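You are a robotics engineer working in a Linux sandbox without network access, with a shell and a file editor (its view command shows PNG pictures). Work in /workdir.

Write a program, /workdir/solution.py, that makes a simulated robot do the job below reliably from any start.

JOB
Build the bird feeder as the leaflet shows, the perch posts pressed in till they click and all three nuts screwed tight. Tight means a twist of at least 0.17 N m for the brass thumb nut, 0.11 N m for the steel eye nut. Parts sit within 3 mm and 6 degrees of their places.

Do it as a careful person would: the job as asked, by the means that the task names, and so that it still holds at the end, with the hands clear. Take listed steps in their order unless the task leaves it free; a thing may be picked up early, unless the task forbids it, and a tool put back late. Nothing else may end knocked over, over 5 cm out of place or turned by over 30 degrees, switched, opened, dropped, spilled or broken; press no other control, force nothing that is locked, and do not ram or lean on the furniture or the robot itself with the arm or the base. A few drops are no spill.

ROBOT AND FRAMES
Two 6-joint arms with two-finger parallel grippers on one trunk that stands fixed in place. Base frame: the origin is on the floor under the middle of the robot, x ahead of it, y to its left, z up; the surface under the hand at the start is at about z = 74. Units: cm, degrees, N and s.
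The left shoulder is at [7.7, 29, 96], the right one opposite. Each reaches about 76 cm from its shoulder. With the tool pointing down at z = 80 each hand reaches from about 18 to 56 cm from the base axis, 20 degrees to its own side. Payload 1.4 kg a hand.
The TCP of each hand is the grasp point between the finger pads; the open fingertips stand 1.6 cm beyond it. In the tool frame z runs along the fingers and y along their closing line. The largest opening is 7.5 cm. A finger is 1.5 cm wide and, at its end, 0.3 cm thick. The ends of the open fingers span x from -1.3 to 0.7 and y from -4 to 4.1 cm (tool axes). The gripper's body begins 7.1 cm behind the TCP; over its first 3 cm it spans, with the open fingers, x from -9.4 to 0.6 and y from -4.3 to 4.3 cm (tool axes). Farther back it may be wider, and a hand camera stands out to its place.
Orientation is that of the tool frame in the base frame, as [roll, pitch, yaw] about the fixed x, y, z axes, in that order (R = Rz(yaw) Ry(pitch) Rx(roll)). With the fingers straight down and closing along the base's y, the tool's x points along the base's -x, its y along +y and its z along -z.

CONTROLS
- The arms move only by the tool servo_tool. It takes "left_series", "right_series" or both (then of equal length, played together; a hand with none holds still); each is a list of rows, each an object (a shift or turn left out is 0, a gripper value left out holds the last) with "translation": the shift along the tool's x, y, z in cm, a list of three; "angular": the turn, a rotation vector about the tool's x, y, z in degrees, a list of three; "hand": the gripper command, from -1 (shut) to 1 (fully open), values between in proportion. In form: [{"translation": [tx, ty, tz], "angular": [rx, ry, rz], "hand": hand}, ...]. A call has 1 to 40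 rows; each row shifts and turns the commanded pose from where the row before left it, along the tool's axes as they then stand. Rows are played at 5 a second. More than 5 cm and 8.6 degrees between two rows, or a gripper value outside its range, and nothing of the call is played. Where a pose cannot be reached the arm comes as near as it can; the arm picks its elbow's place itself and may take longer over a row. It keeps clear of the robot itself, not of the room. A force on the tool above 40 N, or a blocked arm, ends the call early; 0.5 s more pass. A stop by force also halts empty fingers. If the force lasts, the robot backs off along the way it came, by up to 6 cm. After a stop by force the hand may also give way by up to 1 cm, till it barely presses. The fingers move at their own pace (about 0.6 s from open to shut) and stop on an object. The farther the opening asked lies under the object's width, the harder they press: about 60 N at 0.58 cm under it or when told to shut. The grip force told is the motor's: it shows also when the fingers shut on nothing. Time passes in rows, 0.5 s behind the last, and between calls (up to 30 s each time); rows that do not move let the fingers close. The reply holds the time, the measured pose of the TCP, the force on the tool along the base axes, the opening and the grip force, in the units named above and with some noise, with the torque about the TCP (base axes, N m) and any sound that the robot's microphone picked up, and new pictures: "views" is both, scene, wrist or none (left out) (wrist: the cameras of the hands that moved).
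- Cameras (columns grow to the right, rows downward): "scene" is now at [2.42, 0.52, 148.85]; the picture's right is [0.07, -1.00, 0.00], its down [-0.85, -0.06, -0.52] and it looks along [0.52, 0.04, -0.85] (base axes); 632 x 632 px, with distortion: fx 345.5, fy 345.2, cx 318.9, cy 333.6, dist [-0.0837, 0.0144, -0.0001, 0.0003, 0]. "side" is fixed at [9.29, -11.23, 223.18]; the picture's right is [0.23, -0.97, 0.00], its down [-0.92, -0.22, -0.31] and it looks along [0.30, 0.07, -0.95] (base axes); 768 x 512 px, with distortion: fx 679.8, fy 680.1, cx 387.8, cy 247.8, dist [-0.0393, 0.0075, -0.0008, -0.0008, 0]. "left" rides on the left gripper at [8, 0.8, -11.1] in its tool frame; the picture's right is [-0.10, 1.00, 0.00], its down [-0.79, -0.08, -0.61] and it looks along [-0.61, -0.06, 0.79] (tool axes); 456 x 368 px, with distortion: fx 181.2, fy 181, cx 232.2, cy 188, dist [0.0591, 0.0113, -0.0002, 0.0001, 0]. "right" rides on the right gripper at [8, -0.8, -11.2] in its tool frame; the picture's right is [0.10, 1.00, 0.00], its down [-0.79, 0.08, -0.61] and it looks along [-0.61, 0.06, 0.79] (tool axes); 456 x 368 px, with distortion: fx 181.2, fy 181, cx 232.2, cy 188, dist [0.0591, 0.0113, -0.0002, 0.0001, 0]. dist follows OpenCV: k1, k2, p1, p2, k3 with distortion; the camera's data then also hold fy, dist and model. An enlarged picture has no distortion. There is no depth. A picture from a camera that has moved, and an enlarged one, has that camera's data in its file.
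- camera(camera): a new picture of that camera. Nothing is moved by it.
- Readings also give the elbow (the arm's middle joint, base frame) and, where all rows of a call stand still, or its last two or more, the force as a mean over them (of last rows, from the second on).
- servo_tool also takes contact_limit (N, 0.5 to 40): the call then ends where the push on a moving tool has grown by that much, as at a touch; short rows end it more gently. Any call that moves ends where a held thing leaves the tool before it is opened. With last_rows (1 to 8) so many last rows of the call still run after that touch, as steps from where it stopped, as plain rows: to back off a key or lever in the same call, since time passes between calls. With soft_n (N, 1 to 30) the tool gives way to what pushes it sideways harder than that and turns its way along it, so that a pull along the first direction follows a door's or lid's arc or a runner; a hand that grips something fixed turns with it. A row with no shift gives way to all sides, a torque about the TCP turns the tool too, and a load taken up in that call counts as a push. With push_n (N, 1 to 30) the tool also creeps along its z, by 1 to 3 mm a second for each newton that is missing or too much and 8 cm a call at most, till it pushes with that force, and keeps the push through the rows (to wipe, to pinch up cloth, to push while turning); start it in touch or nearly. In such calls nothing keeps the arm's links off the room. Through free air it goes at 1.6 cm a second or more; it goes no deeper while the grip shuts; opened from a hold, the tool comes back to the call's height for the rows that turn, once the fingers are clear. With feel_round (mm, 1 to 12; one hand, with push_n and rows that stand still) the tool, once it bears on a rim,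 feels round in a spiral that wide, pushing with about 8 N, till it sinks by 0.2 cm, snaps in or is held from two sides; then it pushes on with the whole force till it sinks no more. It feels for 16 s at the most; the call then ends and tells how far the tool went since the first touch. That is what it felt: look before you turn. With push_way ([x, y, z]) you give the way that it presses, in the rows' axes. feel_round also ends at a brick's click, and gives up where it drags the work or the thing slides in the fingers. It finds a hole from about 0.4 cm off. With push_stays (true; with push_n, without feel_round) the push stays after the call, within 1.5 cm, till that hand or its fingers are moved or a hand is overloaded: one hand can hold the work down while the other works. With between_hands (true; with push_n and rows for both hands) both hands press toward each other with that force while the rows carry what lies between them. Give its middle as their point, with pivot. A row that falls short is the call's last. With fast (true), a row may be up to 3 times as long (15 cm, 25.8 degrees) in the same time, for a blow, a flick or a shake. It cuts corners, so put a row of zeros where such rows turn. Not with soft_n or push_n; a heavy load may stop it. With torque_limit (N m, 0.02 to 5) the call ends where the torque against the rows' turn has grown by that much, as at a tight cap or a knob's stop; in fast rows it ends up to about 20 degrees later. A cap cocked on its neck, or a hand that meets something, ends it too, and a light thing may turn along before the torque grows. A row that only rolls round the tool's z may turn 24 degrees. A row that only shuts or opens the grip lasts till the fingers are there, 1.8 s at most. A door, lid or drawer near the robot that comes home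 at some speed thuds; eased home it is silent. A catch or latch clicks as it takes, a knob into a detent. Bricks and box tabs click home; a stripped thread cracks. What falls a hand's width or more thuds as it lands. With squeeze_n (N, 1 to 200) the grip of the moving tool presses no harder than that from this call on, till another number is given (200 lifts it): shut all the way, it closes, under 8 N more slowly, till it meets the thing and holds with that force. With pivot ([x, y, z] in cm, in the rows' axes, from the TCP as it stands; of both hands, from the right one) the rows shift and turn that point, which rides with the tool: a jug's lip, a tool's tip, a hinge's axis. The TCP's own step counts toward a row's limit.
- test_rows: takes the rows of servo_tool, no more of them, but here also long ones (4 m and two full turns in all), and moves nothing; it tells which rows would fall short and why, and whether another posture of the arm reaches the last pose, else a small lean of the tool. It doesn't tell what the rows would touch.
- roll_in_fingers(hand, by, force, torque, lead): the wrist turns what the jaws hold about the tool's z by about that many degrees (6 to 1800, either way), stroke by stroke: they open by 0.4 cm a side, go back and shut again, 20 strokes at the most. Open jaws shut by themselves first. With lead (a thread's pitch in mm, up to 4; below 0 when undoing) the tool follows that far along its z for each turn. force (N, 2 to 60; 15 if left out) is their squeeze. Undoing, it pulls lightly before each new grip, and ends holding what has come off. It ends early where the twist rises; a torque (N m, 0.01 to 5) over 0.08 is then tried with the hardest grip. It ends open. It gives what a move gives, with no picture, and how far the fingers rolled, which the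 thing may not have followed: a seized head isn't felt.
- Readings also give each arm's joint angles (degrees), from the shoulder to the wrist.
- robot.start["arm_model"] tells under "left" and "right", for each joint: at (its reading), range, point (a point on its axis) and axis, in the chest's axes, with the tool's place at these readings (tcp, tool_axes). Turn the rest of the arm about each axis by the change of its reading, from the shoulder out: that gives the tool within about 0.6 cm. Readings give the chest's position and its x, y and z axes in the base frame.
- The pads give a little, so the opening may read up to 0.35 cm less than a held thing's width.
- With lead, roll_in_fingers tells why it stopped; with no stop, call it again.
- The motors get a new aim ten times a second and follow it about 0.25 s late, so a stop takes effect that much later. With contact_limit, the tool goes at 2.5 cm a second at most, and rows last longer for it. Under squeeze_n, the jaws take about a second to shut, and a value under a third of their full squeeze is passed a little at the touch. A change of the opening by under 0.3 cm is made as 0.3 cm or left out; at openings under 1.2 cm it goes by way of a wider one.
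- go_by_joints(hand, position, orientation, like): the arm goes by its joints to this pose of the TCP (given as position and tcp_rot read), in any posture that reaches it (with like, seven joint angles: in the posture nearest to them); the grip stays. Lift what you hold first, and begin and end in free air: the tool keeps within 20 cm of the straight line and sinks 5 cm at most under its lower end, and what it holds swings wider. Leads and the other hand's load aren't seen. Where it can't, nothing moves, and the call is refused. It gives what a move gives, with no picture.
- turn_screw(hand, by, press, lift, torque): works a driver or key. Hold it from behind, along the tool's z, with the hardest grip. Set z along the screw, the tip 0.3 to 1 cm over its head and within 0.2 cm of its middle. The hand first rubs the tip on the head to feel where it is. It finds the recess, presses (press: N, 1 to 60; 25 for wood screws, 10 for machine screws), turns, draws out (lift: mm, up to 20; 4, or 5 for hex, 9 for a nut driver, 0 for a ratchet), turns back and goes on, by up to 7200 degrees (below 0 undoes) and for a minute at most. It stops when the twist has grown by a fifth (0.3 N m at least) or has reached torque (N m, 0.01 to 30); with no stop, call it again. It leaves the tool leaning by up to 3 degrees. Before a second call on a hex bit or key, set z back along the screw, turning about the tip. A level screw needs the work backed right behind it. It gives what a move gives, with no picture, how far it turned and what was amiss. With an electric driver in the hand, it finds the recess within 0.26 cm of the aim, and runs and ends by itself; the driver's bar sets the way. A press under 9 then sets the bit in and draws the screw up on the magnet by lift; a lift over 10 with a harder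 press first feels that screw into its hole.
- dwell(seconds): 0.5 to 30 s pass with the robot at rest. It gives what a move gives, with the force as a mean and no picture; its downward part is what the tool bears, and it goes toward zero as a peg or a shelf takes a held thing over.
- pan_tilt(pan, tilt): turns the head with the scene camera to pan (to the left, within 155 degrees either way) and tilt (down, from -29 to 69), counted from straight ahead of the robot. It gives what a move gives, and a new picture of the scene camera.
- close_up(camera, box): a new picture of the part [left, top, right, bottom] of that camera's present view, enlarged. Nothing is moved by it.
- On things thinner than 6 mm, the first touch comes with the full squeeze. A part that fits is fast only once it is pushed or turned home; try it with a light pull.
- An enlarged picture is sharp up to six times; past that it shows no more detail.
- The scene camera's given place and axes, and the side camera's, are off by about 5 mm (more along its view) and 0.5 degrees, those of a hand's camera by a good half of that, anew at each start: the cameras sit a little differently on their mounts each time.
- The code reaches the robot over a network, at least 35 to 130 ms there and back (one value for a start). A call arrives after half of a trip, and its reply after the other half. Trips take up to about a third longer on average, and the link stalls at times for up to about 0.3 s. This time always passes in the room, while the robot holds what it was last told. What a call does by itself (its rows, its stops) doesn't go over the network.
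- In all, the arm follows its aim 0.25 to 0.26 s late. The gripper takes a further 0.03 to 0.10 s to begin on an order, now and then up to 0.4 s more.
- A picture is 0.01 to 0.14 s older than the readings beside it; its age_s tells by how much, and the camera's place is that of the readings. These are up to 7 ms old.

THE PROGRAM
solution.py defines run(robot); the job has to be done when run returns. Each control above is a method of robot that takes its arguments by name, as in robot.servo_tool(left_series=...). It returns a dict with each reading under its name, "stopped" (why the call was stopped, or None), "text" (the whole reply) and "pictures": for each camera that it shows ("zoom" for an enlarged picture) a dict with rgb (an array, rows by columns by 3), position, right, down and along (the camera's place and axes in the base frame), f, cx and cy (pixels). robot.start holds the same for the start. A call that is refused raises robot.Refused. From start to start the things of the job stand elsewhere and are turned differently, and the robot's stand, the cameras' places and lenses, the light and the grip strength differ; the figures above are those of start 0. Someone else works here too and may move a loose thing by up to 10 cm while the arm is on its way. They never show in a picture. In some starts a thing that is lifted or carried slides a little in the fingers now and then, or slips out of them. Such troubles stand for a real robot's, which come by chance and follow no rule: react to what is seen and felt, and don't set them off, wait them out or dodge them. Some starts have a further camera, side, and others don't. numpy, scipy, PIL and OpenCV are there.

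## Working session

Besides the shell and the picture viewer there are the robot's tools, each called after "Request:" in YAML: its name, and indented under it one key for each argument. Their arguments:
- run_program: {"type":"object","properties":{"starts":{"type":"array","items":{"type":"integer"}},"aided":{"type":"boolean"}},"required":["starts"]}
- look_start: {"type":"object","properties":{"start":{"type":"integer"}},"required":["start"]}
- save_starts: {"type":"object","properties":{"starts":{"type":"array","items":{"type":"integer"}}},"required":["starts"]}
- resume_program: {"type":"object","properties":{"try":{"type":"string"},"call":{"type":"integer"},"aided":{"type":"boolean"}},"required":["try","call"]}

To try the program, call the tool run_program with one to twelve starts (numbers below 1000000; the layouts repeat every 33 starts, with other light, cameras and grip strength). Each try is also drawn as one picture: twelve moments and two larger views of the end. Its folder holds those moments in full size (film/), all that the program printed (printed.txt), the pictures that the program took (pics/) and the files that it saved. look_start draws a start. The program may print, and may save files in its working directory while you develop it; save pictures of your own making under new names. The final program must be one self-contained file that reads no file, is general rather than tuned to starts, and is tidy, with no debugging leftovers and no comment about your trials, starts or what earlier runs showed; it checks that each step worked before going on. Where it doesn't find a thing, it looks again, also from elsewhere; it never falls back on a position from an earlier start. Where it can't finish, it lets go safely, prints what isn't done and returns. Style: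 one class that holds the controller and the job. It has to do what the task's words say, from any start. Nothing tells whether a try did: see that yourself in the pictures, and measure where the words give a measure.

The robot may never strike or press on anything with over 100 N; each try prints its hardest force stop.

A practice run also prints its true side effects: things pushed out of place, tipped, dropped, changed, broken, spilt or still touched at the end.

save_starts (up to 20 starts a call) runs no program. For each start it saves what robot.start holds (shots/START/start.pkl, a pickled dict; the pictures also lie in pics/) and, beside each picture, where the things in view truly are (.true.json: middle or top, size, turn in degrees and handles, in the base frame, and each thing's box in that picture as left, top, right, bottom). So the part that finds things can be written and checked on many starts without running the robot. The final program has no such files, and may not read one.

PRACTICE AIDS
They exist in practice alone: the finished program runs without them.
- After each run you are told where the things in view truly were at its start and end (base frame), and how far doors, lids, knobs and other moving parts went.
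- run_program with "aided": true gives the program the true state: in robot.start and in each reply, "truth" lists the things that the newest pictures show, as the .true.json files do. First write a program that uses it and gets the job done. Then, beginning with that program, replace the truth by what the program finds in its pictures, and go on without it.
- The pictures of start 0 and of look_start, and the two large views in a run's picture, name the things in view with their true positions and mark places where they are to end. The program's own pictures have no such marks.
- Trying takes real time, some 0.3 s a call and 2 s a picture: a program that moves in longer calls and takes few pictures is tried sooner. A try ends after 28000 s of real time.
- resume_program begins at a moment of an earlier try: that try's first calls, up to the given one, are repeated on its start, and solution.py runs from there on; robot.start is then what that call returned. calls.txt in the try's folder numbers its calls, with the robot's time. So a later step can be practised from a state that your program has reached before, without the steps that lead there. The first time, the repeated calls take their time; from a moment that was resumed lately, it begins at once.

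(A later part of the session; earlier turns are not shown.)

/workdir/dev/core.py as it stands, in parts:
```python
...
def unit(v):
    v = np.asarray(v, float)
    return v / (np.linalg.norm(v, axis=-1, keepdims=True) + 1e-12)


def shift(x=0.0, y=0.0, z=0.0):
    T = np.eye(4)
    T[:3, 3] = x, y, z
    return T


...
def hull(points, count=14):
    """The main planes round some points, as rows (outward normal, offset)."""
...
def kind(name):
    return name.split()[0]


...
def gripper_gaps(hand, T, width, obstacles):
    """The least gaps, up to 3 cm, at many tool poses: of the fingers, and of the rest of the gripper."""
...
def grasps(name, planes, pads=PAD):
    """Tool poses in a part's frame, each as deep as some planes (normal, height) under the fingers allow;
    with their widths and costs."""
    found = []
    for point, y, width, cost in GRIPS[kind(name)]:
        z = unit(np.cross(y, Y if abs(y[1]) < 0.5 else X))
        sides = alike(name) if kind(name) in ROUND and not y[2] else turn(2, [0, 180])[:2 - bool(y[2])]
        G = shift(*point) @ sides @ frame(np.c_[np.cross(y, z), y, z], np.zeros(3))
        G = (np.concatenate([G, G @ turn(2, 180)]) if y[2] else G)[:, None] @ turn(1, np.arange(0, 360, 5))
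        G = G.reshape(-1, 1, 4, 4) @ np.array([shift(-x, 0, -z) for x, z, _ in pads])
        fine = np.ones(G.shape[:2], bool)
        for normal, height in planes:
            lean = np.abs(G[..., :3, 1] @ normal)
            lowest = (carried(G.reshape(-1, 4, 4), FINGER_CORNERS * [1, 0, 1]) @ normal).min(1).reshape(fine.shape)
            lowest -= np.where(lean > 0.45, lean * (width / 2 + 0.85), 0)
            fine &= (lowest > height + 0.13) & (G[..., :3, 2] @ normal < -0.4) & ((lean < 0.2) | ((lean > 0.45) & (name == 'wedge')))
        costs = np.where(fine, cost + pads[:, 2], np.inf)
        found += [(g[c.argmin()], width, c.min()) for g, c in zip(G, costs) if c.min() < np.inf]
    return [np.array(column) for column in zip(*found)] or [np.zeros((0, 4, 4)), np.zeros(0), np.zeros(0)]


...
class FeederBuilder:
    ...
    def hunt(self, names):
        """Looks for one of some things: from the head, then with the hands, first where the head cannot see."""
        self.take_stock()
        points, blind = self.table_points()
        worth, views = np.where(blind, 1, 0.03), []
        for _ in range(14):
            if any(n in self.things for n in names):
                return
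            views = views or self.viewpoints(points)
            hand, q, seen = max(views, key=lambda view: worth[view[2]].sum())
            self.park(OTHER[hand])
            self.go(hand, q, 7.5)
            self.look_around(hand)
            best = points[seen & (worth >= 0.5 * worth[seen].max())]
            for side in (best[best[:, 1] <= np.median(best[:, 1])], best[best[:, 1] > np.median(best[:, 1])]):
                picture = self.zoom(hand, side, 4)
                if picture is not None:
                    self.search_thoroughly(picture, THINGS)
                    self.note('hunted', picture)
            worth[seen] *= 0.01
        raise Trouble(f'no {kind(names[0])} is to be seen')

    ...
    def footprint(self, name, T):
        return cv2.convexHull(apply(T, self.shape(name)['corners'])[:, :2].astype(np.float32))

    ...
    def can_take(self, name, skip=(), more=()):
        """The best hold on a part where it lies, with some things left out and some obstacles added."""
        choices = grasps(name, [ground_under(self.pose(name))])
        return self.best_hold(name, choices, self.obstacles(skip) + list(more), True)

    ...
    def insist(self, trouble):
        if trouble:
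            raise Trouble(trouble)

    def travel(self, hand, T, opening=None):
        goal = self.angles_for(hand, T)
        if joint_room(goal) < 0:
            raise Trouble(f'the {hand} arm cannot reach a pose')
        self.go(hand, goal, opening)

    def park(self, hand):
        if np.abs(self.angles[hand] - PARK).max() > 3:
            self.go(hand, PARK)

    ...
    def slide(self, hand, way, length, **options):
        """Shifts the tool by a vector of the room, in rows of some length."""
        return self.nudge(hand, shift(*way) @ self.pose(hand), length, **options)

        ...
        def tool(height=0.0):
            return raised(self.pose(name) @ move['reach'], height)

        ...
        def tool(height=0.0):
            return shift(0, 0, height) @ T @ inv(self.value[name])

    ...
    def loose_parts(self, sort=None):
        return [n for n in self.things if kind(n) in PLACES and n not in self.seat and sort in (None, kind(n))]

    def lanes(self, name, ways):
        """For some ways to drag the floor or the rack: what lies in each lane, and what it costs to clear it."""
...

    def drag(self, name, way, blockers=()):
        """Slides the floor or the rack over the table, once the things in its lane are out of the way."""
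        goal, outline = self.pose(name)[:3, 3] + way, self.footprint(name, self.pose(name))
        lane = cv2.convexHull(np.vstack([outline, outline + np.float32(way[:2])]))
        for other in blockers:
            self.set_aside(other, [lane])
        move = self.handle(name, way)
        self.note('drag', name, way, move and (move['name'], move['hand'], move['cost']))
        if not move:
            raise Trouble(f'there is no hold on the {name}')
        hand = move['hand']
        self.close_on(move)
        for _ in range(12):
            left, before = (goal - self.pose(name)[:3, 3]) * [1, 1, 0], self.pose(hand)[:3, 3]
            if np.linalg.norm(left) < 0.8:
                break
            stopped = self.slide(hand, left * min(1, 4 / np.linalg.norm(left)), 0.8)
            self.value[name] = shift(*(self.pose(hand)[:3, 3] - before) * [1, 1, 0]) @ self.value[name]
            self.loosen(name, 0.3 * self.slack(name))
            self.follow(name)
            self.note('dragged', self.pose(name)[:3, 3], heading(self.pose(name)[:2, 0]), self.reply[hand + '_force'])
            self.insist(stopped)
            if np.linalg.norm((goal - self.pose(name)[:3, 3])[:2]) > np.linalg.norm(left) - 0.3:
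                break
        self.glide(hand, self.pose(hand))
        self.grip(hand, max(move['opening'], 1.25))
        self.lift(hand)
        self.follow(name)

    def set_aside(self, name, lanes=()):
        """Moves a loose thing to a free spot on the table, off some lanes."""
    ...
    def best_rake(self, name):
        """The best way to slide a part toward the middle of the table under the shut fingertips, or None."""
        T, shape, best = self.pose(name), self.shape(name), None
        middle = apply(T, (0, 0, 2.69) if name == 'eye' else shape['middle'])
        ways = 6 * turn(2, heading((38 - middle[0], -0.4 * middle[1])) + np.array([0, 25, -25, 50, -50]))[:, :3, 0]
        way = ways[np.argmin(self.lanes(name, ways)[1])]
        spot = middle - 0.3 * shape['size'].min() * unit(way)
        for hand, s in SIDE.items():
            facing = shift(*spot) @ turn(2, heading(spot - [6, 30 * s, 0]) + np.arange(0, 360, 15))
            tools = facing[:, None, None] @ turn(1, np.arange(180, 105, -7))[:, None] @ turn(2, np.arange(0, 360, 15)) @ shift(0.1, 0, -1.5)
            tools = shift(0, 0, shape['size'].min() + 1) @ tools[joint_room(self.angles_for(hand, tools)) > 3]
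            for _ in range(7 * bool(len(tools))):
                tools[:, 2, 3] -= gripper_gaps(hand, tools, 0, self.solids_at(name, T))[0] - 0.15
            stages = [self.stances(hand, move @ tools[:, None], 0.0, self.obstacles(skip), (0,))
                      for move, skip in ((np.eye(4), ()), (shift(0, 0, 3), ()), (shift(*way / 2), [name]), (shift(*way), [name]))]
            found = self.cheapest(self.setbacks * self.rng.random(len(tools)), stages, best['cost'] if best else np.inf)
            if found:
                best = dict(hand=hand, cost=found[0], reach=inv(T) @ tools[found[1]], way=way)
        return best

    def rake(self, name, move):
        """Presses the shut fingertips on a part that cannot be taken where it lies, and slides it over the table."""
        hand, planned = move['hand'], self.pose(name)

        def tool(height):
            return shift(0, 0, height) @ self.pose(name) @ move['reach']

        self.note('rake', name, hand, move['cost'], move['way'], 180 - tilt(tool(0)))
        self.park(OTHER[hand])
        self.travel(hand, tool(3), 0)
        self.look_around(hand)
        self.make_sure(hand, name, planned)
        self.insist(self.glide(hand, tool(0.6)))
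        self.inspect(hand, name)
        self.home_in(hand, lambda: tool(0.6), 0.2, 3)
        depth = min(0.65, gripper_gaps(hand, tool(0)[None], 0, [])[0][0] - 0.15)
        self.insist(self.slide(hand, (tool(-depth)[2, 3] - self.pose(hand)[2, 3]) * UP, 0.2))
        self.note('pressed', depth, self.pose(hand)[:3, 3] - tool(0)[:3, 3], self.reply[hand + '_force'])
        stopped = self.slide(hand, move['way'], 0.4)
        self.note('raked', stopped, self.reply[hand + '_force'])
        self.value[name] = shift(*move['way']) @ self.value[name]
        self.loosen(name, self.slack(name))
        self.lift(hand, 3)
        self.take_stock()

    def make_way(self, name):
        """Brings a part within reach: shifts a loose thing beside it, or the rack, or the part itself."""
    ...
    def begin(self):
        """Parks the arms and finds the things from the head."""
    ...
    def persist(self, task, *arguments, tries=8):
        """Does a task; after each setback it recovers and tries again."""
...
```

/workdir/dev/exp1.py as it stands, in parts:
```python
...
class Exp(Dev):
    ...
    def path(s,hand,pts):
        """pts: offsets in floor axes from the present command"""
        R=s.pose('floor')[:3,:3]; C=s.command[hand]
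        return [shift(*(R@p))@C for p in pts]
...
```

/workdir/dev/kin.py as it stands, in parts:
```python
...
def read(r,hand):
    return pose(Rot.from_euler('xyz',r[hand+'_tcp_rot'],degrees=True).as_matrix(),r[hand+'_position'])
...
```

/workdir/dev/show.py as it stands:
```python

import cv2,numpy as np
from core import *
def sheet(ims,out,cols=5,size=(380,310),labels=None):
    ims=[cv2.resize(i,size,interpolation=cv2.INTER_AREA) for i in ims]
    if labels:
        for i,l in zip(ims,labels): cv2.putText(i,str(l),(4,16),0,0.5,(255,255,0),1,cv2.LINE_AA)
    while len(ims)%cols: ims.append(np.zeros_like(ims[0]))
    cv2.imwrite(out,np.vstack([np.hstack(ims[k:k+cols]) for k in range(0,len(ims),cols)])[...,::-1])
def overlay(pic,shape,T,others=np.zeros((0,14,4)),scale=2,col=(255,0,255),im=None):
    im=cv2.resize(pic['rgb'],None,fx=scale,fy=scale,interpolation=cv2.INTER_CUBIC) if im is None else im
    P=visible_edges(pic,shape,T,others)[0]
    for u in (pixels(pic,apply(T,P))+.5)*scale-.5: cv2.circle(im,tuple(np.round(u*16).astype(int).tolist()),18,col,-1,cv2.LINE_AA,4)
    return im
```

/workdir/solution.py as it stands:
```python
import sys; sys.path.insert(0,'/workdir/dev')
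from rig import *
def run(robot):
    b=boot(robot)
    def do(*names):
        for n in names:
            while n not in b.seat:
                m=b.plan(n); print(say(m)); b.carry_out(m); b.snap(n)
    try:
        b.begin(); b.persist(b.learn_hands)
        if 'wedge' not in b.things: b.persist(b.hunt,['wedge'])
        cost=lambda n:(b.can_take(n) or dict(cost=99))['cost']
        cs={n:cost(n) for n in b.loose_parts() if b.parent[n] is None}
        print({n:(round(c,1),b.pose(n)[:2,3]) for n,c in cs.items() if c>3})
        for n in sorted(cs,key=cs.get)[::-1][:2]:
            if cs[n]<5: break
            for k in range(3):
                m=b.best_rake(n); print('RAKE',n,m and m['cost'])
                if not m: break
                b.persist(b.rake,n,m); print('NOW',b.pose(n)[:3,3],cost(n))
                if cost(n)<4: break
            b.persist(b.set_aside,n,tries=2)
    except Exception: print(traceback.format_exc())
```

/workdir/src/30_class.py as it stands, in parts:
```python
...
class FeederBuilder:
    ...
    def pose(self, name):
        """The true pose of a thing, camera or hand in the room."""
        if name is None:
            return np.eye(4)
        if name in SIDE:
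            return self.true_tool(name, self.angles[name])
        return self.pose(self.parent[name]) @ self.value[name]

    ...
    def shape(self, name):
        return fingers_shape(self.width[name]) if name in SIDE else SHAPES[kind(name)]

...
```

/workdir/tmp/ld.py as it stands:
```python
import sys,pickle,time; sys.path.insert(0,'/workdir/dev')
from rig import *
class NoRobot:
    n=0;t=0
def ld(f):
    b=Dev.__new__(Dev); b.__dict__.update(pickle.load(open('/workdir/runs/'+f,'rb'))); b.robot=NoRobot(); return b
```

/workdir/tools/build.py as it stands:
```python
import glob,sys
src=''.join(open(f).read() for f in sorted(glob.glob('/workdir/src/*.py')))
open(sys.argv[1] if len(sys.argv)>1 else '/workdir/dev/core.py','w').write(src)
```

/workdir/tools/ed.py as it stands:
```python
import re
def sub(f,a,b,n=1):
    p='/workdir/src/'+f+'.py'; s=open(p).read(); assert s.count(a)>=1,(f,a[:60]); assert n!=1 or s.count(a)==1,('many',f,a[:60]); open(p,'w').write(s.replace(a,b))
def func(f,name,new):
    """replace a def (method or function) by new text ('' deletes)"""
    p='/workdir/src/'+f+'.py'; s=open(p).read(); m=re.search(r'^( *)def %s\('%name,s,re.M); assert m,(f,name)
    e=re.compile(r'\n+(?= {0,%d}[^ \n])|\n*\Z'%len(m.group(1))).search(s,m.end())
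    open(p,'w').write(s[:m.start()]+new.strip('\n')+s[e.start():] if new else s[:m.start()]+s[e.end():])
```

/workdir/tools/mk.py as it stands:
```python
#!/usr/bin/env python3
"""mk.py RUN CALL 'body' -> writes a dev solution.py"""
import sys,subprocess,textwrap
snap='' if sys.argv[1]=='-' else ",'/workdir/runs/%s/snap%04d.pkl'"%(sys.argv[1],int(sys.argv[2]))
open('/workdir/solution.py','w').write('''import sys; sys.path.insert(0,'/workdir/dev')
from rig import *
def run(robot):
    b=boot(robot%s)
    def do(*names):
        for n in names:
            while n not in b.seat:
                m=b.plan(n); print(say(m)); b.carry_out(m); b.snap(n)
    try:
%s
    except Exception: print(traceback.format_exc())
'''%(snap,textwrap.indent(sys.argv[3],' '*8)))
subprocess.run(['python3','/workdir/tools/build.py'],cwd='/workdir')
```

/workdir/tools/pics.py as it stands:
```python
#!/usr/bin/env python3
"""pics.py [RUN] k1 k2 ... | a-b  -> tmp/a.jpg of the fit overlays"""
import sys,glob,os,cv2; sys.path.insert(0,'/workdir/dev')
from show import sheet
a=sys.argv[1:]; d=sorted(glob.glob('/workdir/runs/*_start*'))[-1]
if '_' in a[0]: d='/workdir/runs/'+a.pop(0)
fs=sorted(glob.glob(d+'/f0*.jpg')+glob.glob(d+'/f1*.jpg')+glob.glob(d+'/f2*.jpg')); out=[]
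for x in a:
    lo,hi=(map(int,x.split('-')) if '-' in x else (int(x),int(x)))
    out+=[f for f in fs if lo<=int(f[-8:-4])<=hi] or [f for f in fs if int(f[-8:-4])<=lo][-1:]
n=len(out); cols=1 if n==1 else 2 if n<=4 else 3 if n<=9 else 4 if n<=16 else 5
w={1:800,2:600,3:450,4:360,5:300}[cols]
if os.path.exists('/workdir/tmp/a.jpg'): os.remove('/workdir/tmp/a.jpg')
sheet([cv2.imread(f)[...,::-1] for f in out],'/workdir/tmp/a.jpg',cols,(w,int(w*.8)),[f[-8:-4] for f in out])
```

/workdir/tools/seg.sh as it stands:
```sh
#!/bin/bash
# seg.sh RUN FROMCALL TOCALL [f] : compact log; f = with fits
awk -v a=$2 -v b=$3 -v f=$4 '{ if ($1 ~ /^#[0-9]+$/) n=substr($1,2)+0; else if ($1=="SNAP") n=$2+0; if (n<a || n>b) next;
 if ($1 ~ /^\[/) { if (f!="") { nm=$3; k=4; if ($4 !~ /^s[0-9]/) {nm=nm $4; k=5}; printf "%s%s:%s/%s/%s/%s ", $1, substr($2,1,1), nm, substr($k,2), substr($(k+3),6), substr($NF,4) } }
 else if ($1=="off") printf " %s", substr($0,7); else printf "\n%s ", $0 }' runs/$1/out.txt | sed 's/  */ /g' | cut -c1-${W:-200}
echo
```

```bash
cd /workdir && cat > tmp/e1.py <<'E'
import sys; sys.path.insert(0,'tools')
from ed import *
sub('27_grips',"""    found = []
    for point, y, width, cost in GRIPS[kind(name)]:""","""    found, planes = [], planes + [(UP, PLACES['roof'].keep_above)] * (name == 'roof')
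    for point, y, width, cost in GRIPS[kind(name)]:""")
sub('60_room',"""    def drag(self, name, way, blockers=()):
        \"\"\"Slides the floor or the rack over the table, once the things in its lane are out of the way.\"\"\"
        goal, outline = self.pose(name)[:3, 3] + way, self.footprint(name, self.pose(name))
        lane = cv2.convexHull(np.vstack([outline, outline + np.float32(way[:2])]))
        for other in blockers:
            self.set_aside(other, [lane])
""","""    def clear_lane(self, name, way, blockers):
        outline = self.footprint(name, self.pose(name))
        for other in blockers:
            self.set_aside(other, [cv2.convexHull(np.vstack([outline, outline + np.float32(way[:2])]))])

    def drag(self, name, way, blockers=()):
        \"\"\"Slides the floor or the rack over the table, once the things in its lane are out of the way.\"\"\"
        goal = self.pose(name)[:3, 3] + way
        self.clear_lane(name, way, blockers)
""")
sub('60_room',"""        way = ways[np.argmin(self.lanes(name, ways)[1])]
        spot = middle - 0.3 * shape['size'].min() * unit(way)
""","""        blockers, costs = self.lanes(name, ways)
        way, blockers = ways[costs.argmin()], blockers[costs.argmin()]
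        spot, back = middle - 0.3 * shape['size'].min() * unit(way), UP + 0.6 * unit(way)
""")
sub('60_room',"""(shift(0, 0, 3), ()), (shift(*way / 2), [name]), (shift(*way), [name]))]""","""(shift(*3 * back), ()), (shift(*way / 2), [name] + blockers),
                                         (shift(*way), [name] + blockers))]""")
sub('60_room',"""reach=inv(T) @ tools[found[1]], way=way)""","""reach=inv(T) @ tools[found[1]], way=way, back=back, blockers=blockers)""")
sub('60_room',"""            return shift(0, 0, height) @ self.pose(name) @ move['reach']
""","""            return shift(*height * move['back']) @ self.pose(name) @ move['reach']
""")
sub('60_room',"""        self.park(OTHER[hand])
        self.travel(hand, tool(3), 0)""","""        self.clear_lane(name, move['way'], [n for n in move['blockers'] if kind(n) in PLACES and self.can_take(n)])
        self.park(OTHER[hand])
        self.travel(hand, tool(3), 0)""")
sub('60_room',"""        self.insist(self.slide(hand, (tool(-depth)[2, 3] - self.pose(hand)[2, 3]) * UP, 0.2))""","""        self.insist(self.slide(hand, (tool(0) - self.pose(hand))[:3, 3] - depth * UP, 0.2))""")
E
python3 tmp/e1.py; cat > tmp/body.txt <<'E'
b.begin(); b.persist(b.learn_hands)
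if 'wedge' not in b.things: b.persist(b.hunt,['wedge'])
cost=lambda n:(b.can_take(n) or dict(cost=99))['cost']
cs={n:cost(n) for n in b.loose_parts() if b.parent[n] is None}
print({n:(round(c,1),b.pose(n)[:2,3]) for n,c in cs.items() if c>3})
def go(n):
    m=b.best_rake(n); print('RAKE',n,m and m['cost'])
    b.rake(n,m) if m else b.make_way(n)
for n in sorted(cs,key=cs.get)[::-1][:2]:
    if cs[n]<5: break
    for k in range(4):
        b.persist(go,n); print('NOW',b.pose(n)[:3,3],cost(n))
        if cost(n)<4: break
    b.persist(b.set_aside,n,tries=2)
E
tools/mk.py - 0 "$(cat tmp/body.txt)"; cat > tmp/q3.py <<'E'
exec(open('tmp/ld.py').read())
b=ld('034_start1/snap0073.pkl'); m=b.best_rake('wedge'); print(m and (m['hand'],m['cost'],b.pose('wedge')@m['reach'])); print(b.can_take('roof')['cost'])
E
python3 tmp/q3.py
```

```text
('left', np.float64(1.595588367496163), array([[-0.33, -0.77, -0.55, 17.45],
       [-0.85,  0.5 , -0.18, 13.68],
       [ 0.41,  0.41, -0.82, 79.11],
       [ 0.  ,  0.  ,  0.  ,  1.  ]]))
1.7118405281724702
```

Request:
run_program:
  starts: [5,12,6,1]

```text
start 5: the program ran to its end; ended at 202 s after 180 calls; force stops 0; side effects: none; picture: runs/035_start5/film.png
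truly, at the start (base frame, cm): feeder floor middle [47.5, 5.5, 82.5], turned -94.0 degrees; seed wedge middle [32.3, 11.3, 75.8], turned -92.0 degrees; steel seed pan middle [31.8, -4.8, 74.9], turned -78.0 degrees; blue water cup middle [34.6, -15.7, 75.5], turned -123.0 degrees; perch rail middle [39.1, 35.9, 74.5], turned -86.0 degrees; hopper end middle [57.7, -18.2, 80.8], turned -90.0 degrees; clear hopper pane middle [54.9, -28.8, 78.4], turned -90.0 degrees; steel seed pan middle [40.1, -46.6, 74.9], turned -176.0 degrees; blue water cup middle [33.5, -25.7, 75.5], turned -39.0 degrees; perch rail middle [48.1, 39.1, 74.5], turned -86.0 degrees; hopper end middle [57.7, -39.4, 80.8], turned 90.0 degrees; clear hopper pane middle [60.5, -28.8, 78.4], turned -90.0 degrees; green feeder roof middle [59.9, 44.0, 76.7], turned 85.0 degrees; hanger bar middle [32.0, 29.9, 74.8], turned -83.0 degrees; green perch post middle [41.0, -26.3, 74.8], turned -9.0 degrees; green perch post middle [67.3, -11.3, 74.8], turned -8.0 degrees
truly, at the end (base frame, cm): feeder floor middle [47.5, 5.5, 82.5], turned -94.0 degrees; seed wedge middle [32.3, 11.3, 75.8], turned -92.0 degrees; steel seed pan middle [31.8, -4.8, 74.9], turned -78.0 degrees; blue water cup middle [34.6, -15.7, 75.5], turned -123.0 degrees; perch rail middle [39.1, 35.9, 74.5], turned -86.0 degrees; hopper end middle [55.8, -24.6, 80.8], turned -90.0 degrees; clear hopper pane middle [53.0, -35.2, 78.4], turned -90.0 degrees; steel seed pan middle [40.1, -46.6, 74.9], turned -176.0 degrees; blue water cup middle [33.5, -25.7, 75.5], turned -39.0 degrees; perch rail middle [48.1, 39.1, 74.5], turned -86.0 degrees; hopper end middle [55.8, -45.8, 80.8], turned 90.0 degrees; clear hopper pane middle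 [58.6, -35.2, 78.4], turned -90.0 degrees; green feeder roof middle [59.9, 44.0, 76.7], turned 85.0 degrees; hanger bar middle [32.0, 29.9, 74.8], turned -83.0 degrees; green perch post middle [41.0, -26.3, 74.8], turned -9.0 degrees; green perch post middle [67.3, -11.3, 74.8], turned -8.0 degrees

start 12: the program ran to its end; ended at 35 s after 42 calls; force stops 0; side effects: none; picture: runs/035_start12/film.png
truly, at the start (base frame, cm): feeder floor middle [66.7, 10.4, 82.5], turned 92.0 degrees; seed wedge middle [47.4, 22.5, 75.8], turned -8.0 degrees; steel seed pan middle [46.0, 7.5, 74.9], turned 7.0 degrees; blue water cup middle [41.0, -28.1, 75.5], turned 178.0 degrees; perch rail middle [49.1, 38.3, 74.5], turned -97.0 degrees; hopper end middle [68.6, -11.2, 80.8], turned -89.0 degrees; clear hopper pane middle [66.0, -21.8, 78.4], turned -89.0 degrees; steel seed pan middle [47.2, -15.6, 74.9], turned 80.0 degrees; blue water cup middle [55.4, -36.4, 75.5], turned -92.0 degrees; perch rail middle [53.7, 39.5, 74.5], turned -90.0 degrees; hopper end middle [69.0, -32.3, 80.8], turned 91.0 degrees; clear hopper pane middle [71.6, -21.7, 78.4], turned -89.0 degrees; green feeder roof middle [64.4, 47.2, 76.7], turned 89.0 degrees; hanger bar middle [42.2, 40.2, 74.8], turned -101.0 degrees; green perch post middle [79.0, -38.6, 74.8], turned 162.0 degrees; green perch post middle [48.2, -6.2, 74.8], turned -178.0 degrees
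truly, at the end (base frame, cm): feeder floor middle [66.7, 10.4, 82.5], turned 92.0 degrees; seed wedge middle [47.4, 22.5, 75.8], turned -8.0 degrees; steel seed pan middle [46.0, 7.5, 74.9], turned 7.0 degrees; blue water cup middle [41.0, -28.1, 75.5], turned 178.0 degrees; perch rail middle [49.1, 38.3, 74.5], turned -97.0 degrees; hopper end middle [68.6, -11.2, 80.8], turned -89.0 degrees; clear hopper pane middle [66.0, -21.8, 78.4], turned -89.0 degrees; steel seed pan middle [47.2, -15.6, 74.9], turned 80.0 degrees; blue water cup middle [55.4, -36.4, 75.5], turned -92.0 degrees; perch rail middle [53.7, 39.5, 74.5], turned -90.0 degrees; hopper end middle [69.0, -32.3, 80.8], turned 91.0 degrees; clear hopper pane middle [71.6, -21.7, 78.4], turned -89.0 degrees; green feeder roof middle [64.4, 47.2, 76.7], turned 89.0 degrees; hanger bar middle [42.2, 40.2, 74.8], turned -101.0 degrees; green perch post middle [79.0, -38.6, 74.8], turned 162.0 degrees; green perch post middle [48.2, -6.2, 74.8], turned -178.0 degrees

start 6: the program ran to its end; ended at 274 s after 129 calls; force stops 0; side effects: none; picture: runs/035_start6/film.png
truly, at the start (base frame, cm): feeder floor middle [53.0, 3.0, 82.5], turned -90.0 degrees; seed wedge middle [38.7, 15.2, 75.8], turned -76.0 degrees; steel seed pan middle [37.1, -5.8, 74.9], turned -90.0 degrees; blue water cup middle [37.2, -42.9, 75.5], turned 157.0 degrees; perch rail middle [43.7, 34.8, 74.5], turned 88.0 degrees; hopper end middle [64.8, -18.3, 80.8], turned -88.0 degrees; clear hopper pane middle [62.4, -29.0, 78.4], turned -88.0 degrees; steel seed pan middle [34.5, -23.1, 74.9], turned -92.0 degrees; blue water cup middle [44.4, -31.3, 75.5], turned 157.0 degrees; perch rail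 middle [54.8, 31.9, 74.5], turned -83.0 degrees; hopper end middle [65.6, -39.5, 80.8], turned 92.0 degrees; clear hopper pane middle [68.0, -28.8, 78.4], turned -88.0 degrees; green feeder roof middle [71.7, 40.8, 76.7], turned -20.0 degrees; hanger bar middle [36.6, 41.5, 74.8], turned 100.0 degrees; green perch post middle [45.1, -16.5, 74.8], turned 32.0 degrees; green perch post middle [56.0, -49.1, 74.8], turned 111.0 degrees
truly, at the end (base frame, cm): feeder floor middle [51.7, 3.2, 82.5], turned -93.0 degrees; seed wedge middle [38.7, 15.2, 75.8], turned -76.0 degrees; steel seed pan middle [37.1, -5.8, 74.9], turned -90.0 degrees; blue water cup middle [37.2, -42.9, 75.5], turned 157.0 degrees; perch rail middle [43.7, 34.8, 74.5], turned 88.0 degrees; hopper end middle [64.8, -18.3, 80.8], turned -88.0 degrees; clear hopper pane middle [62.4, -29.0, 78.4], turned -88.0 degrees; steel seed pan middle [34.5, -23.1, 74.9], turned -92.0 degrees; blue water cup middle [44.4, -31.3, 75.5], turned 157.0 degrees; perch rail middle [54.8, 31.9, 74.5], turned -83.0 degrees; hopper end middle [65.6, -39.5, 80.8], turned 92.0 degrees; clear hopper pane middle [68.0, -28.8, 78.4], turned -88.0 degrees; green feeder roof middle [71.7, 40.8, 76.7], turned -20.0 degrees; hanger bar middle [36.6, 41.5, 74.8], turned 100.0 degrees; green perch post middle [45.1, -16.5, 74.8], turned 32.0 degrees; green perch post middle [56.0, -49.1, 74.8], turned 111.0 degrees

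start 1: the program ran to its end; ended at 281 s after 241 calls; force stops 0; side effects: none; picture: runs/035_start1/film.png
truly, at the start (base frame, cm): feeder floor middle [37.6, 0.6, 82.5], turned -91.0 degrees; seed wedge middle [17.8, 12.9, 75.8], turned -93.0 degrees; steel seed pan middle [22.5, -10.3, 74.9], turned -100.0 degrees; blue water cup middle [30.8, -48.1, 75.5], turned 59.0 degrees; perch rail middle [29.7, 31.5, 74.5], turned -92.0 degrees; hopper end middle [47.1, -22.7, 80.8], turned -89.0 degrees; clear hopper pane middle [44.4, -33.3, 78.4], turned -89.0 degrees; steel seed pan middle [24.1, -24.0, 74.9], turned -71.0 degrees; blue water cup middle [27.8, -39.6, 75.5], turned 51.0 degrees; perch rail middle [38.3, 34.6, 74.5], turned -98.0 degrees; hopper end middle [47.4, -43.9, 80.8], turned 91.0 degrees; clear hopper pane middle [50.0, -33.3, 78.4], turned -89.0 degrees; green feeder roof middle [60.7, 27.7, 76.7], turned 68.0 degrees; hanger bar middle [24.1, 23.0, 74.8], turned -96.0 degrees; green perch post middle [56.0, -6.4, 74.8], turned 33.0 degrees; green perch post middle [19.1, -47.4, 74.8], turned 57.0 degrees
truly, at the end (base frame, cm): feeder floor middle [37.6, 0.6, 82.5], turned -91.0 degrees; seed wedge middle [54.5, 3.8, 75.8], turned -101.0 degrees; steel seed pan middle [22.5, -10.3, 74.9], turned -100.0 degrees; blue water cup middle [30.8, -48.1, 75.5], turned 59.0 degrees; perch rail middle [29.7, 31.5, 74.5], turned -92.0 degrees; hopper end middle [47.1, -22.7, 80.8], turned -89.0 degrees; clear hopper pane middle [44.4, -33.3, 78.4], turned -89.0 degrees; steel seed pan middle [24.1, -24.0, 74.9], turned -71.0 degrees; blue water cup middle [27.8, -39.6, 75.5], turned 51.0 degrees; perch rail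 middle [38.3, 34.6, 74.5], turned -98.0 degrees; hopper end middle [47.4, -43.9, 80.8], turned 91.0 degrees; clear hopper pane middle [50.0, -33.3, 78.4], turned -89.0 degrees; green feeder roof middle [60.7, 27.7, 76.7], turned 68.0 degrees; hanger bar middle [45.1, 28.8, 74.8], turned -100.0 degrees; green perch post middle [56.0, -6.4, 74.8], turned 33.0 degrees; green perch post middle [19.1, -47.4, 74.8], turned 57.0 degrees
```

```bash
cd /workdir; for s in 5 12 6 1; do echo == $s; grep -vE "^\s+\[|^\s+off|^SNAP|confirm|^\s+File|^\s+~|^    |missing \[\]|dragged|carry" runs/035_start$s/out.txt | cut -c1-230 | tail -26; done
```

```text
== 5
RAKE eye None
#52 49s before closing [-0.01 -0.1   0.12  0.    0.    0.  ] [-3.6, 2.4, 0.8]
#53 50s closed 1.47 1.59
#55 52s in hand [ 0.04 -0.   -0.05  0.03 -0.24  0.02]
#60 58s put [-0.06 -0.03 -0.02 -0.    0.   -0.  ] [-0.6, 0.8, 11.0]
#64 62s drag rack [-1.5 -6.   0. ] ('end 2', 'right', np.float64(0.48022041000358096))
#72 69s before closing [-0.02 -0.05 -0.09  0.   -0.    0.  ] [4.2, -0.8, -1.0]
#73 71s closed 1.75 1.79
NOW [ 77.95 -16.63  75.2 ] 99
RAKE eye 4.351452351313375
#81 78s rake eye right 4.351452351313375 [-5.75 -1.72  0.  ] 56.0
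#88 85s pressed 0.65 [ 0.04  0.03 -0.37] [-4.5, -0.9, 1.4]
#89 89s raked None [2.1, 0.1, 0.1]
NOW [ 76.21 -17.25  75.21] 9.045928378006558
RAKE eye 2.3104635787682817
#100 98s rake eye right 2.3104635787682817 [-5.78 -1.61  0.  ] 42.0
#108 115s pressed 0.65 [ 0.42  0.16 -0.1 ] [2.2, 0.1, 1.2]
#109 118s raked None [1.9, 1.7, -0.3]
NOW [ 72.57 -17.66  75.21] 3.8845459124176136
#132 146s before closing [ 0.13  0.06 -0.    0.    0.   -0.  ] [-6.0, -1.6, 3.8]
#133 147s closed 2.99 3.22
#153 172s put [ 0.03 -0.07  0.01 -0.    0.   -0.  ] [-0.8, -1.0, 1.9]
#167 186s before closing [ 0.03 -0.03  0.02  0.   -0.   -0.  ] [0.2, -0.3, 0.4]
#168 188s closed 1.91 2.0
#170 189s in hand [ 0.11 -0.01 -0.02 -1.16 -0.26  0.54]
#175 197s put [-0.11 -0.08  0.15 -0.    0.   -0.  ] [-0.6, -0.7, 10.4]
== 12
missing ['post 4']
{'roof': (np.float64(4.2), array([63.52, 46.94]))}
== 6
#51 53s pressed 0.65 [-0.1   0.01 -0.64] [-0.6, 1.0, 0.6]
#52 57s raked None [3.4, -0.5, 1.9]
NOW [61.8  -5.12 75.19] 8.7482538624513
RAKE eye 3.4606212339417612
#63 67s rake eye right 3.4606212339417612 [-5.99  0.27  0.  ] 49.0
#70 89s pressed 0.65 [ 0.09  0.03 -0.6 ] [-2.0, -0.1, 1.3]
#71 93s raked None [2.2, -0.6, -0.5]
NOW [55.84 -4.83 75.2 ] 99
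RAKE eye None
#84 101s SETBACK eye is out of reach [('go', 17), ('make_way', 2775)]
RAKE eye None
#96 143s SETBACK eye is out of reach [('go', 17), ('make_way', 2775)]
RAKE eye None
#107 143s SETBACK eye is out of reach [('go', 17), ('make_way', 2775)]
RAKE eye None
#118 143s SETBACK eye is out of reach [('go', 17), ('make_way', 2775)]
RAKE eye None
#129 143s SETBACK eye is out of reach [('go', 17), ('make_way', 2775)]
Traceback (most recent call last):
core.Trouble: eye is out of reach

During handling of the above exception, another exception occurred:

Traceback (most recent call last):
AssertionError: enough

== 1
#105 104s put [-0.08 -0.02  0.1  -0.01 -0.01  0.  ] [-2.2, 0.4, 3.1]
#111 122s SETBACK out of reach [('go', 17), ('rake', 2737), ('travel', 2080), ('go', 2060), ('insist', 2074)]
RAKE wedge 1.7825150094223436
#124 133s rake wedge right 1.7825150094223436 [ 5.81 -1.52  0.  ] 35.0
#128 146s SETBACK out of reach [('go', 17), ('rake', 2740), ('insist', 2074)]
RAKE wedge 1.9228541154402028
#140 156s rake wedge right 1.9228541154402028 [ 5.8  -1.52  0.  ] 28.0
#144 169s SETBACK out of reach [('go', 17), ('rake', 2740), ('insist', 2074)]
RAKE wedge 1.9849662301999171
#157 178s rake wedge left 1.9849662301999171 [ 5.81 -1.52  0.  ] 42.0
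#164 190s pressed 0.65 [-0.26 -0.02 -0.35] [2.1, 1.1, 5.0]
#165 194s raked None [-1.7, 0.4, 2.7]
NOW [22.67 11.86 74.01] 1.0531092379248967
#185 212s before closing [-0.08  0.01  0.13  0.    0.   -0.  ] [0.2, -0.4, 0.9]
#186 213s closed 3.85 3.94
#188 215s in hand [ 0.07  0.01 -0.14 -0.78 -0.08 -0.09]
#193 221s put [ 0.25 -0.08  0.08  0.01 -0.01 -0.  ] [-0.7, -0.3, -0.8]
RAKE eye 0.4250852704179089
#197 225s rake eye right 0.4250852704179089 [-5.4   2.62  0.  ] 21.0
#205 241s pressed 0.65 [ 0.06 -0.08 -0.67] [-4.5, 0.4, 0.5]
#206 245s raked None [1.9, -1.9, 2.5]
NOW [ 65.35 -32.66  75.18] 2.1766217900245803
#227 266s before closing [-0.05 -0.04  0.15 -0.    0.   -0.  ] [0.5, 0.5, 0.0]
#228 268s closed 1.9 2.0
#230 269s in hand [ 0.01  0.    0.07 -0.   -0.29  0.  ]
#235 278s put [-0.   -0.06  0.27 -0.02 -0.    0.  ] [-1.0, -1.8, 5.3]
```

```bash
cd /workdir && W=260 tools/seg.sh 035_start5 120 180 | head -30; grep -h "out of reach" runs/035_start1/moves.txt | cut -c1-330; grep -vE "^\s+\[|^\s+off|^SNAP|confirm|^\s+File|^\s+~|^    |missing \[\]|dragged|carry" runs/035_start1/out.txt | cut -c1-230 | head -16
```

```text
SNAP 120 ('go', ('eye',)) t=128 wall 215 cpu 30 {'servo_tool': 93, 'pan_tilt': 3, 'close_up': 89} 
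NOW [ 72.57 -17.66 75.21] 3.8845459124176136 
#132 146s before closing [ 0.13 0.06 -0. 0. 0. -0. ] [-6.0, -1.6, 3.8] 
#133 147s closed 2.99 3.22 
#136 149s SETBACK eye sits badly in the fingers [('set_aside', 2667), ('carry_out', 2263), ('pick', 2184)] 
SNAP 136 setback t=149 wall 241 cpu 31 {'servo_tool': 110, 'pan_tilt': 3, 'close_up': 96} off [-21.71 -26.08 -11.41]
#137 151s carry eye zmax 89 
missing [] 
#147 160s carry eye zmax 87 
#153 172s put [ 0.03 -0.07 0.01 -0. 0. -0. ] [-0.8, -1.0, 1.9] 
#167 186s before closing [ 0.03 -0.03 0.02 0. -0. -0. ] [0.2, -0.3, 0.4] 
#168 188s closed 1.91 2.0 
#170 189s in hand [ 0.11 -0.01 -0.02 -1.16 -0.26 0.54] 
#170 189s carry eye zmax 80 
#175 197s put [-0.11 -0.08 0.15 -0. 0. -0. ] [-0.6, -0.7, 10.4] 
SNAP 180 ('set_aside', ('eye',)) t=202 wall 332 cpu 37 {'servo_tool': 175, 'pan_tilt': 3, 'close_up': 118} 

    right hand out of reach, approached as far as the arm can: row 32 (row 32: the arm would meet the robot's body; short by 0.6 cm and 1.0 degrees)
    right hand out of reach, approached as far as the arm can: row 1 (row 1: the arm would meet the robot's body; short by 1.9 cm and 0.0 degrees)
    right hand out of reach, approached as far as the arm can: row 3 (row 3: the arm would meet the robot's body; short by 0.4 cm and 0.0 degrees)
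    right hand out of reach, approached as far as the arm can: row 1 (row 1: the arm would meet the robot's body; short by 1.8 cm and 0.0 degrees)
    right hand out of reach, approached as far as the arm can: row 1 (row 1: the arm would meet the robot's body; short by 0.3 cm and 0.0 degrees)
missing ['wedge']
missing ['wedge']
hunted; missing ['wedge']
{'eye': (np.float64(5.1), array([ 68.92, -34.22])), 'wedge': (99, array([17.48, 13.59]))}
RAKE wedge 1.6438731169446783
#62 46s rake wedge left 1.6438731169446783 [ 5.8  -1.54  0.  ] 42.0
#72 67s before closing [ 0.08  0.07 -0.    0.    0.   -0.  ] [0.6, -0.7, 0.7]
#73 68s closed 1.95 1.98
RAKE wedge 1.2860768989522162
#88 79s rake wedge right 1.2860768989522162 [ 5.81 -1.51  0.  ] 35.0
#97 95s before closing [ 0.04  0.03  0.05 -0.   -0.   -0.  ] [-0.9, 1.1, -0.1]
#98 97s closed 1.95 1.98
#100 98s in hand [ 0.07 -0.   -0.08  0.17  0.55  0.05]
#105 104s put [-0.08 -0.02  0.1  -0.01 -0.01  0.  ] [-2.2, 0.4, 3.1]
#111 122s SETBACK out of reach [('go', 17), ('rake', 2737), ('travel', 2080), ('go', 2060), ('insist', 2074)]
RAKE wedge 1.7825150094223436
```

```bash
cd /workdir && awk '/^#132 146s/{f=1} f' runs/035_start5/out.txt | head -8 | cut -c1-150;  awk '/^#72 67s/{f=1} f' runs/035_start1/out.txt | head -9 | cut -c1-250; grep -E "^(13[3-6]) " runs/035_start5/moves.txt | cut -c1-200; grep -B1 "out of reach" runs/035_start1/moves.txt | grep servo | cut -c1-150
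```

```text
#132 146s before closing [ 0.13  0.06 -0.    0.    0.   -0.  ] [-6.0, -1.6, 3.8]
#133 147s closed 2.99 3.22
   [89] right eye s0.33 n73 part0.86 moved0.20 odd3
   [90] scene eye s0.00 n3 part0.00 moved0.00 odd0
#136 149s SETBACK eye sits badly in the fingers [('set_aside', 2667), ('carry_out', 2263), ('pick', 2184)]
SNAP 136 setback t=149 wall 241 cpu 31 {'servo_tool': 110, 'pan_tilt': 3, 'close_up': 96}
      off [-21.71 -26.08 -11.41]
#137 151s carry eye zmax 89
#72 67s before closing [ 0.08  0.07 -0.    0.    0.   -0.  ] [0.6, -0.7, 0.7]
#73 68s closed 1.95 1.98
#74 70s SETBACK stopped in row 4 (left hand): the held thing left the tool; the commanded pose is now the measured one [('go', 17), ('rake', 2735), ('clear_lane', 2626), ('set_aside', 2667), ('carry_out', 2263), ('pick', 2182), ('lift_out', 2205), ('
SNAP 74 setback t=70 wall 141 cpu 22 {'servo_tool': 41, 'pan_tilt': 3, 'close_up': 75}
   [40] scene floor s0.83 n596 part0.97 moved0.05 odd1
   [41] scene roof s0.81 n425 part1.00 moved0.05 odd0
   [42] scene end 1 s0.76 n207 part0.82 moved0.02 odd0
   [43] scene rack s0.72 n311 part0.60 moved0.03 odd1
   [44] scene end 2 s0.82 n287 part0.86 moved0.01 odd0
133 147.2 (1.4) servo_tool {'squeeze_n': 40} rows[1] r p[70.08, -16.43, 75.73] F[2.4, 1.1, 1.0] M[0.05, 0.05, 0.03] w2.99 f40.0
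134 148.9 (2.1) servo_tool {} rows[5] r p[69.72, -16.5, 79.15] F[5.7, 1.1, -1.6] M[0.0, 0.06, -0.01] w2.99 f40.5
111 121.6 (4.7) servo_tool {} rows[33] r p[18.38, 14.46, 85.34] F[0.3, 0.0, 0.2] M[-0.03, -0.02, -0.01] w0.0 f39.8
128 146.2 (1.0) servo_tool {} rows[1] r p[17.92, 13.35, 81.84] F[0.7, 1.0, 0.7] M[-0.01, 0.0, 0.0] w0.0 f44.5
130 148.4 (1.3) servo_tool {} rows[5] r p[17.77, 13.22, 83.59] F[0.5, 0.1, -0.4] M[-0.01, 0.02, -0.02] w1.2 f0.2
144 168.6 (1.0) servo_tool {} rows[1] r p[17.84, 13.68, 82.14] F[0.2, 0.3, 0.4] M[-0.02, -0.01, 0.0] w0.0 f44.2
146 170.3 (0.9) servo_tool {} rows[5] r p[17.81, 13.72, 82.52] F[0.0, -1.6, 0.4] M[0.01, 0.02, -0.02] w1.2 f0.1
```

```bash
cd /workdir && tools/pics.py 035_start5 84-90; cp tmp/a.jpg tmp/b.jpg; grep -n "def eye_shape" -A22 src/10_shapes.py
```

```text
164:def eye_shape(collar=1.0, high=1.11, centre=2.69, ring=1.28, wire=0.33, hole=0.33):
165-    points = np.insert(circle(ring, (0, centre)), 1, 0, 1)
166-    edges = lathe([(0, 0), (collar, 0), (collar, high), (0, high)], 0.15, 28) + rim(circle(hole, corners=10), 0, 1, -1, True)
167-    for a, b in zip(points, np.roll(points, -1, 0)):
168-        edges += tube(a, b, wire, 1)
169-    ball = wire * np.vstack([np.eye(3), -np.eye(3), unit(box((-1, 1), (-1, 1), (-1, 1)))])
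170-    solids = [np.vstack([points[k] + ball, points[(k + 3) % 24] + ball]) for k in range(0, 24, 3)]
171-    return make_shape(edges, solids + drums((collar, 0, high)), 'steel', 0.1)
172-
173-
174-def strip_shape(a, b, high, corner, holes, radius, colour, stud=None, sunk=0.07):
175-    """A flat bar with holes along it and perhaps a stud (radius, top) in its middle."""
176-    edges, solids = prism(rectangle(a, b, corner), 0, high, 0.3), [extrude(rectangle(a, b, corner), 0, high)]
177-    for x in holes:
178-        edges += rim(circle(radius, (x, 0), 16), high - sunk, 0.2, hole=True)
179-    if stud:
180-        edges += tube((0, 0, high), (0, 0, stud[1]), stud[0], 0.2)
181-        solids.append(extrude(circle(stud[0], corners=8), high, stud[1]))
182-    return make_shape(edges, solids, colour, 0.1)
183-
184-
185-def rail_shape(a=11.3, b=0.9, high=0.97, corner=0.4, hole=10.0, radius=0.45):
186-    return strip_shape(a, b, high, corner, (hole, -hole), radius, 'pale')
```

View /workdir/tmp/a.jpg

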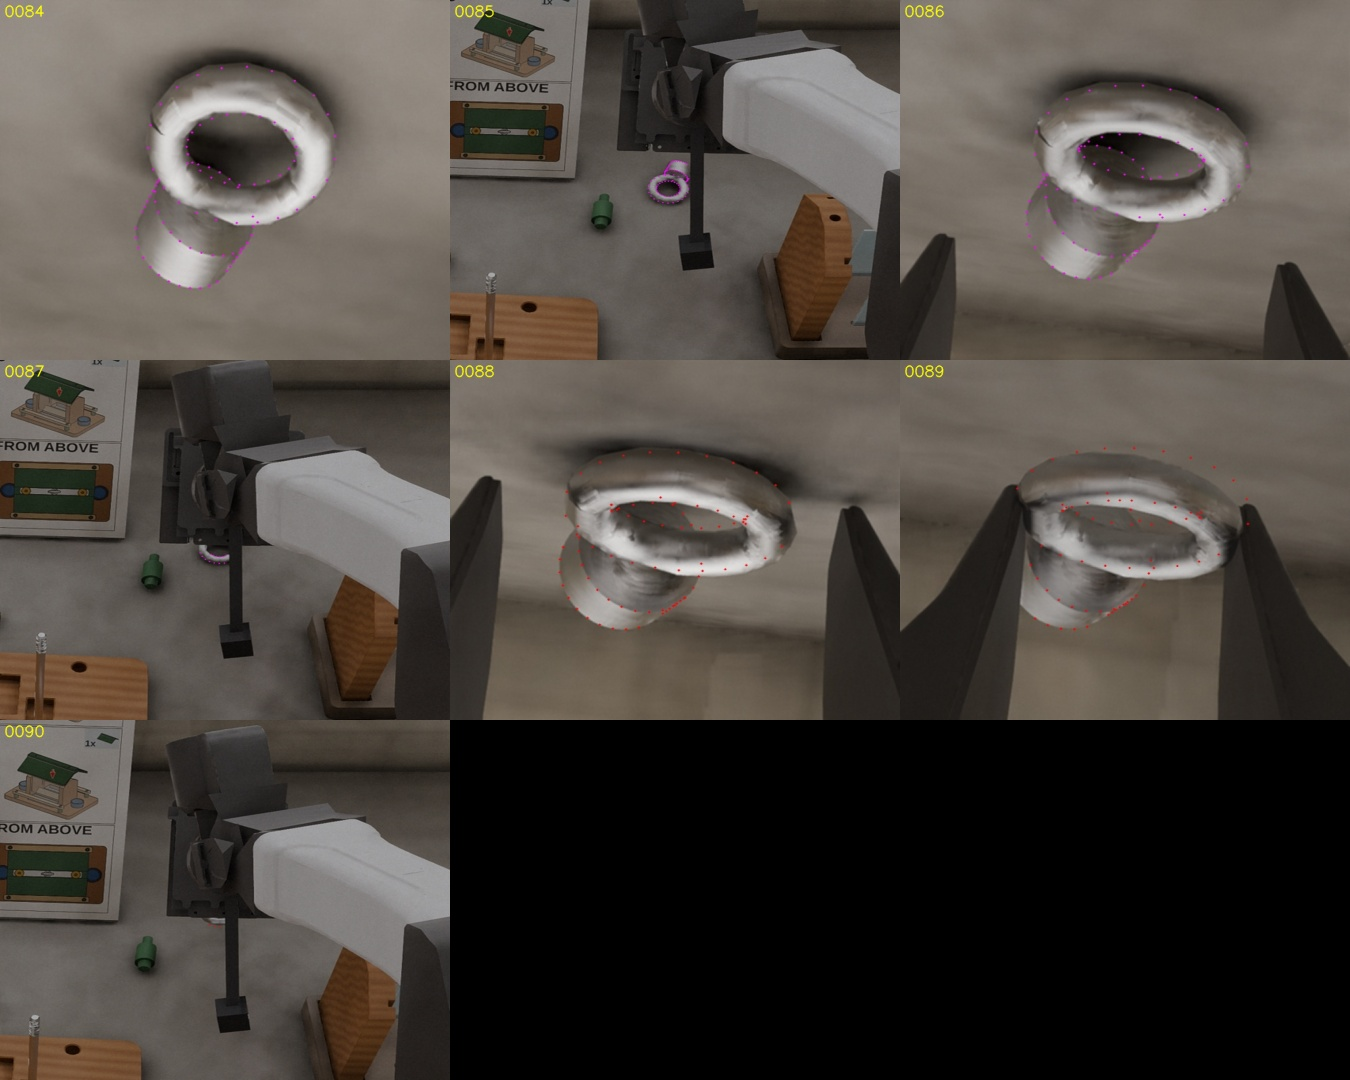

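```bash
cd /workdir && ls runs/035_start1/*.pkl | grep snap; cat > tmp/q3.py <<'E'
exec(open('tmp/ld.py').read())
ob=[(PLATE.min(0),PLATE.max(0),hull(PLATE))]
for k in (111,128,144):
    b=ld('035_start1/snap%04d.pkl'%k); h='right'
    for T in (b.reading[h],b.pose(h)):
        print(k,T[:3,3],T[:3,2],T[:3,1],[np.ravel(gripper_gaps(h,T[None],w,ob)) for w in (0,4,7.5)])
E
python3 tmp/q3.py
```

```text
runs/035_start1/snap0045.pkl
runs/035_start1/snap0062.pkl
runs/035_start1/snap0074.pkl
runs/035_start1/snap0111.pkl
runs/035_start1/snap0128.pkl
runs/035_start1/snap0144.pkl
runs/035_start1/snap0176.pkl
runs/035_start1/snap0197.pkl
runs/035_start1/snap0217.pkl
runs/035_start1/snap0240.pkl
111 [18.38 14.46 85.34] [-0.51  0.23 -0.83] [-0.71  0.42  0.56] [array([0.95, 3.  ]), array([-0.47,  3.  ]), array([-0.06,  3.  ])]
111 [19.54 13.98 85.1 ] [-0.5   0.17 -0.85] [-0.73  0.44  0.52] [array([2.13, 3.  ]), array([0.67, 3.  ]), array([-0.4,  3. ])]
128 [17.92 13.35 81.84] [-0.56  0.2  -0.8 ] [-0.55  0.64  0.54] [array([0.39, 3.  ]), array([-0.71,  3.  ]), array([-1.67,  3.  ])]
128 [18.94 12.75 81.47] [-0.56  0.13 -0.82] [-0.57  0.66  0.49] [array([1.42, 3.  ]), array([0.28, 3.  ]), array([-0.72,  2.91])]
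144 [17.84 13.68 82.14] [-0.47  0.06 -0.88] [0.01 1.   0.06] [array([0.4, 3. ]), array([0.39, 3.  ]), array([0.37, 3.  ])]
144 [18.82 13.09 81.89] [-0.47 -0.02 -0.88] [-0.02  1.   -0.01] [array([1.39, 3.  ]), array([1.35, 3.  ]), array([1.31, 3.  ])]
```

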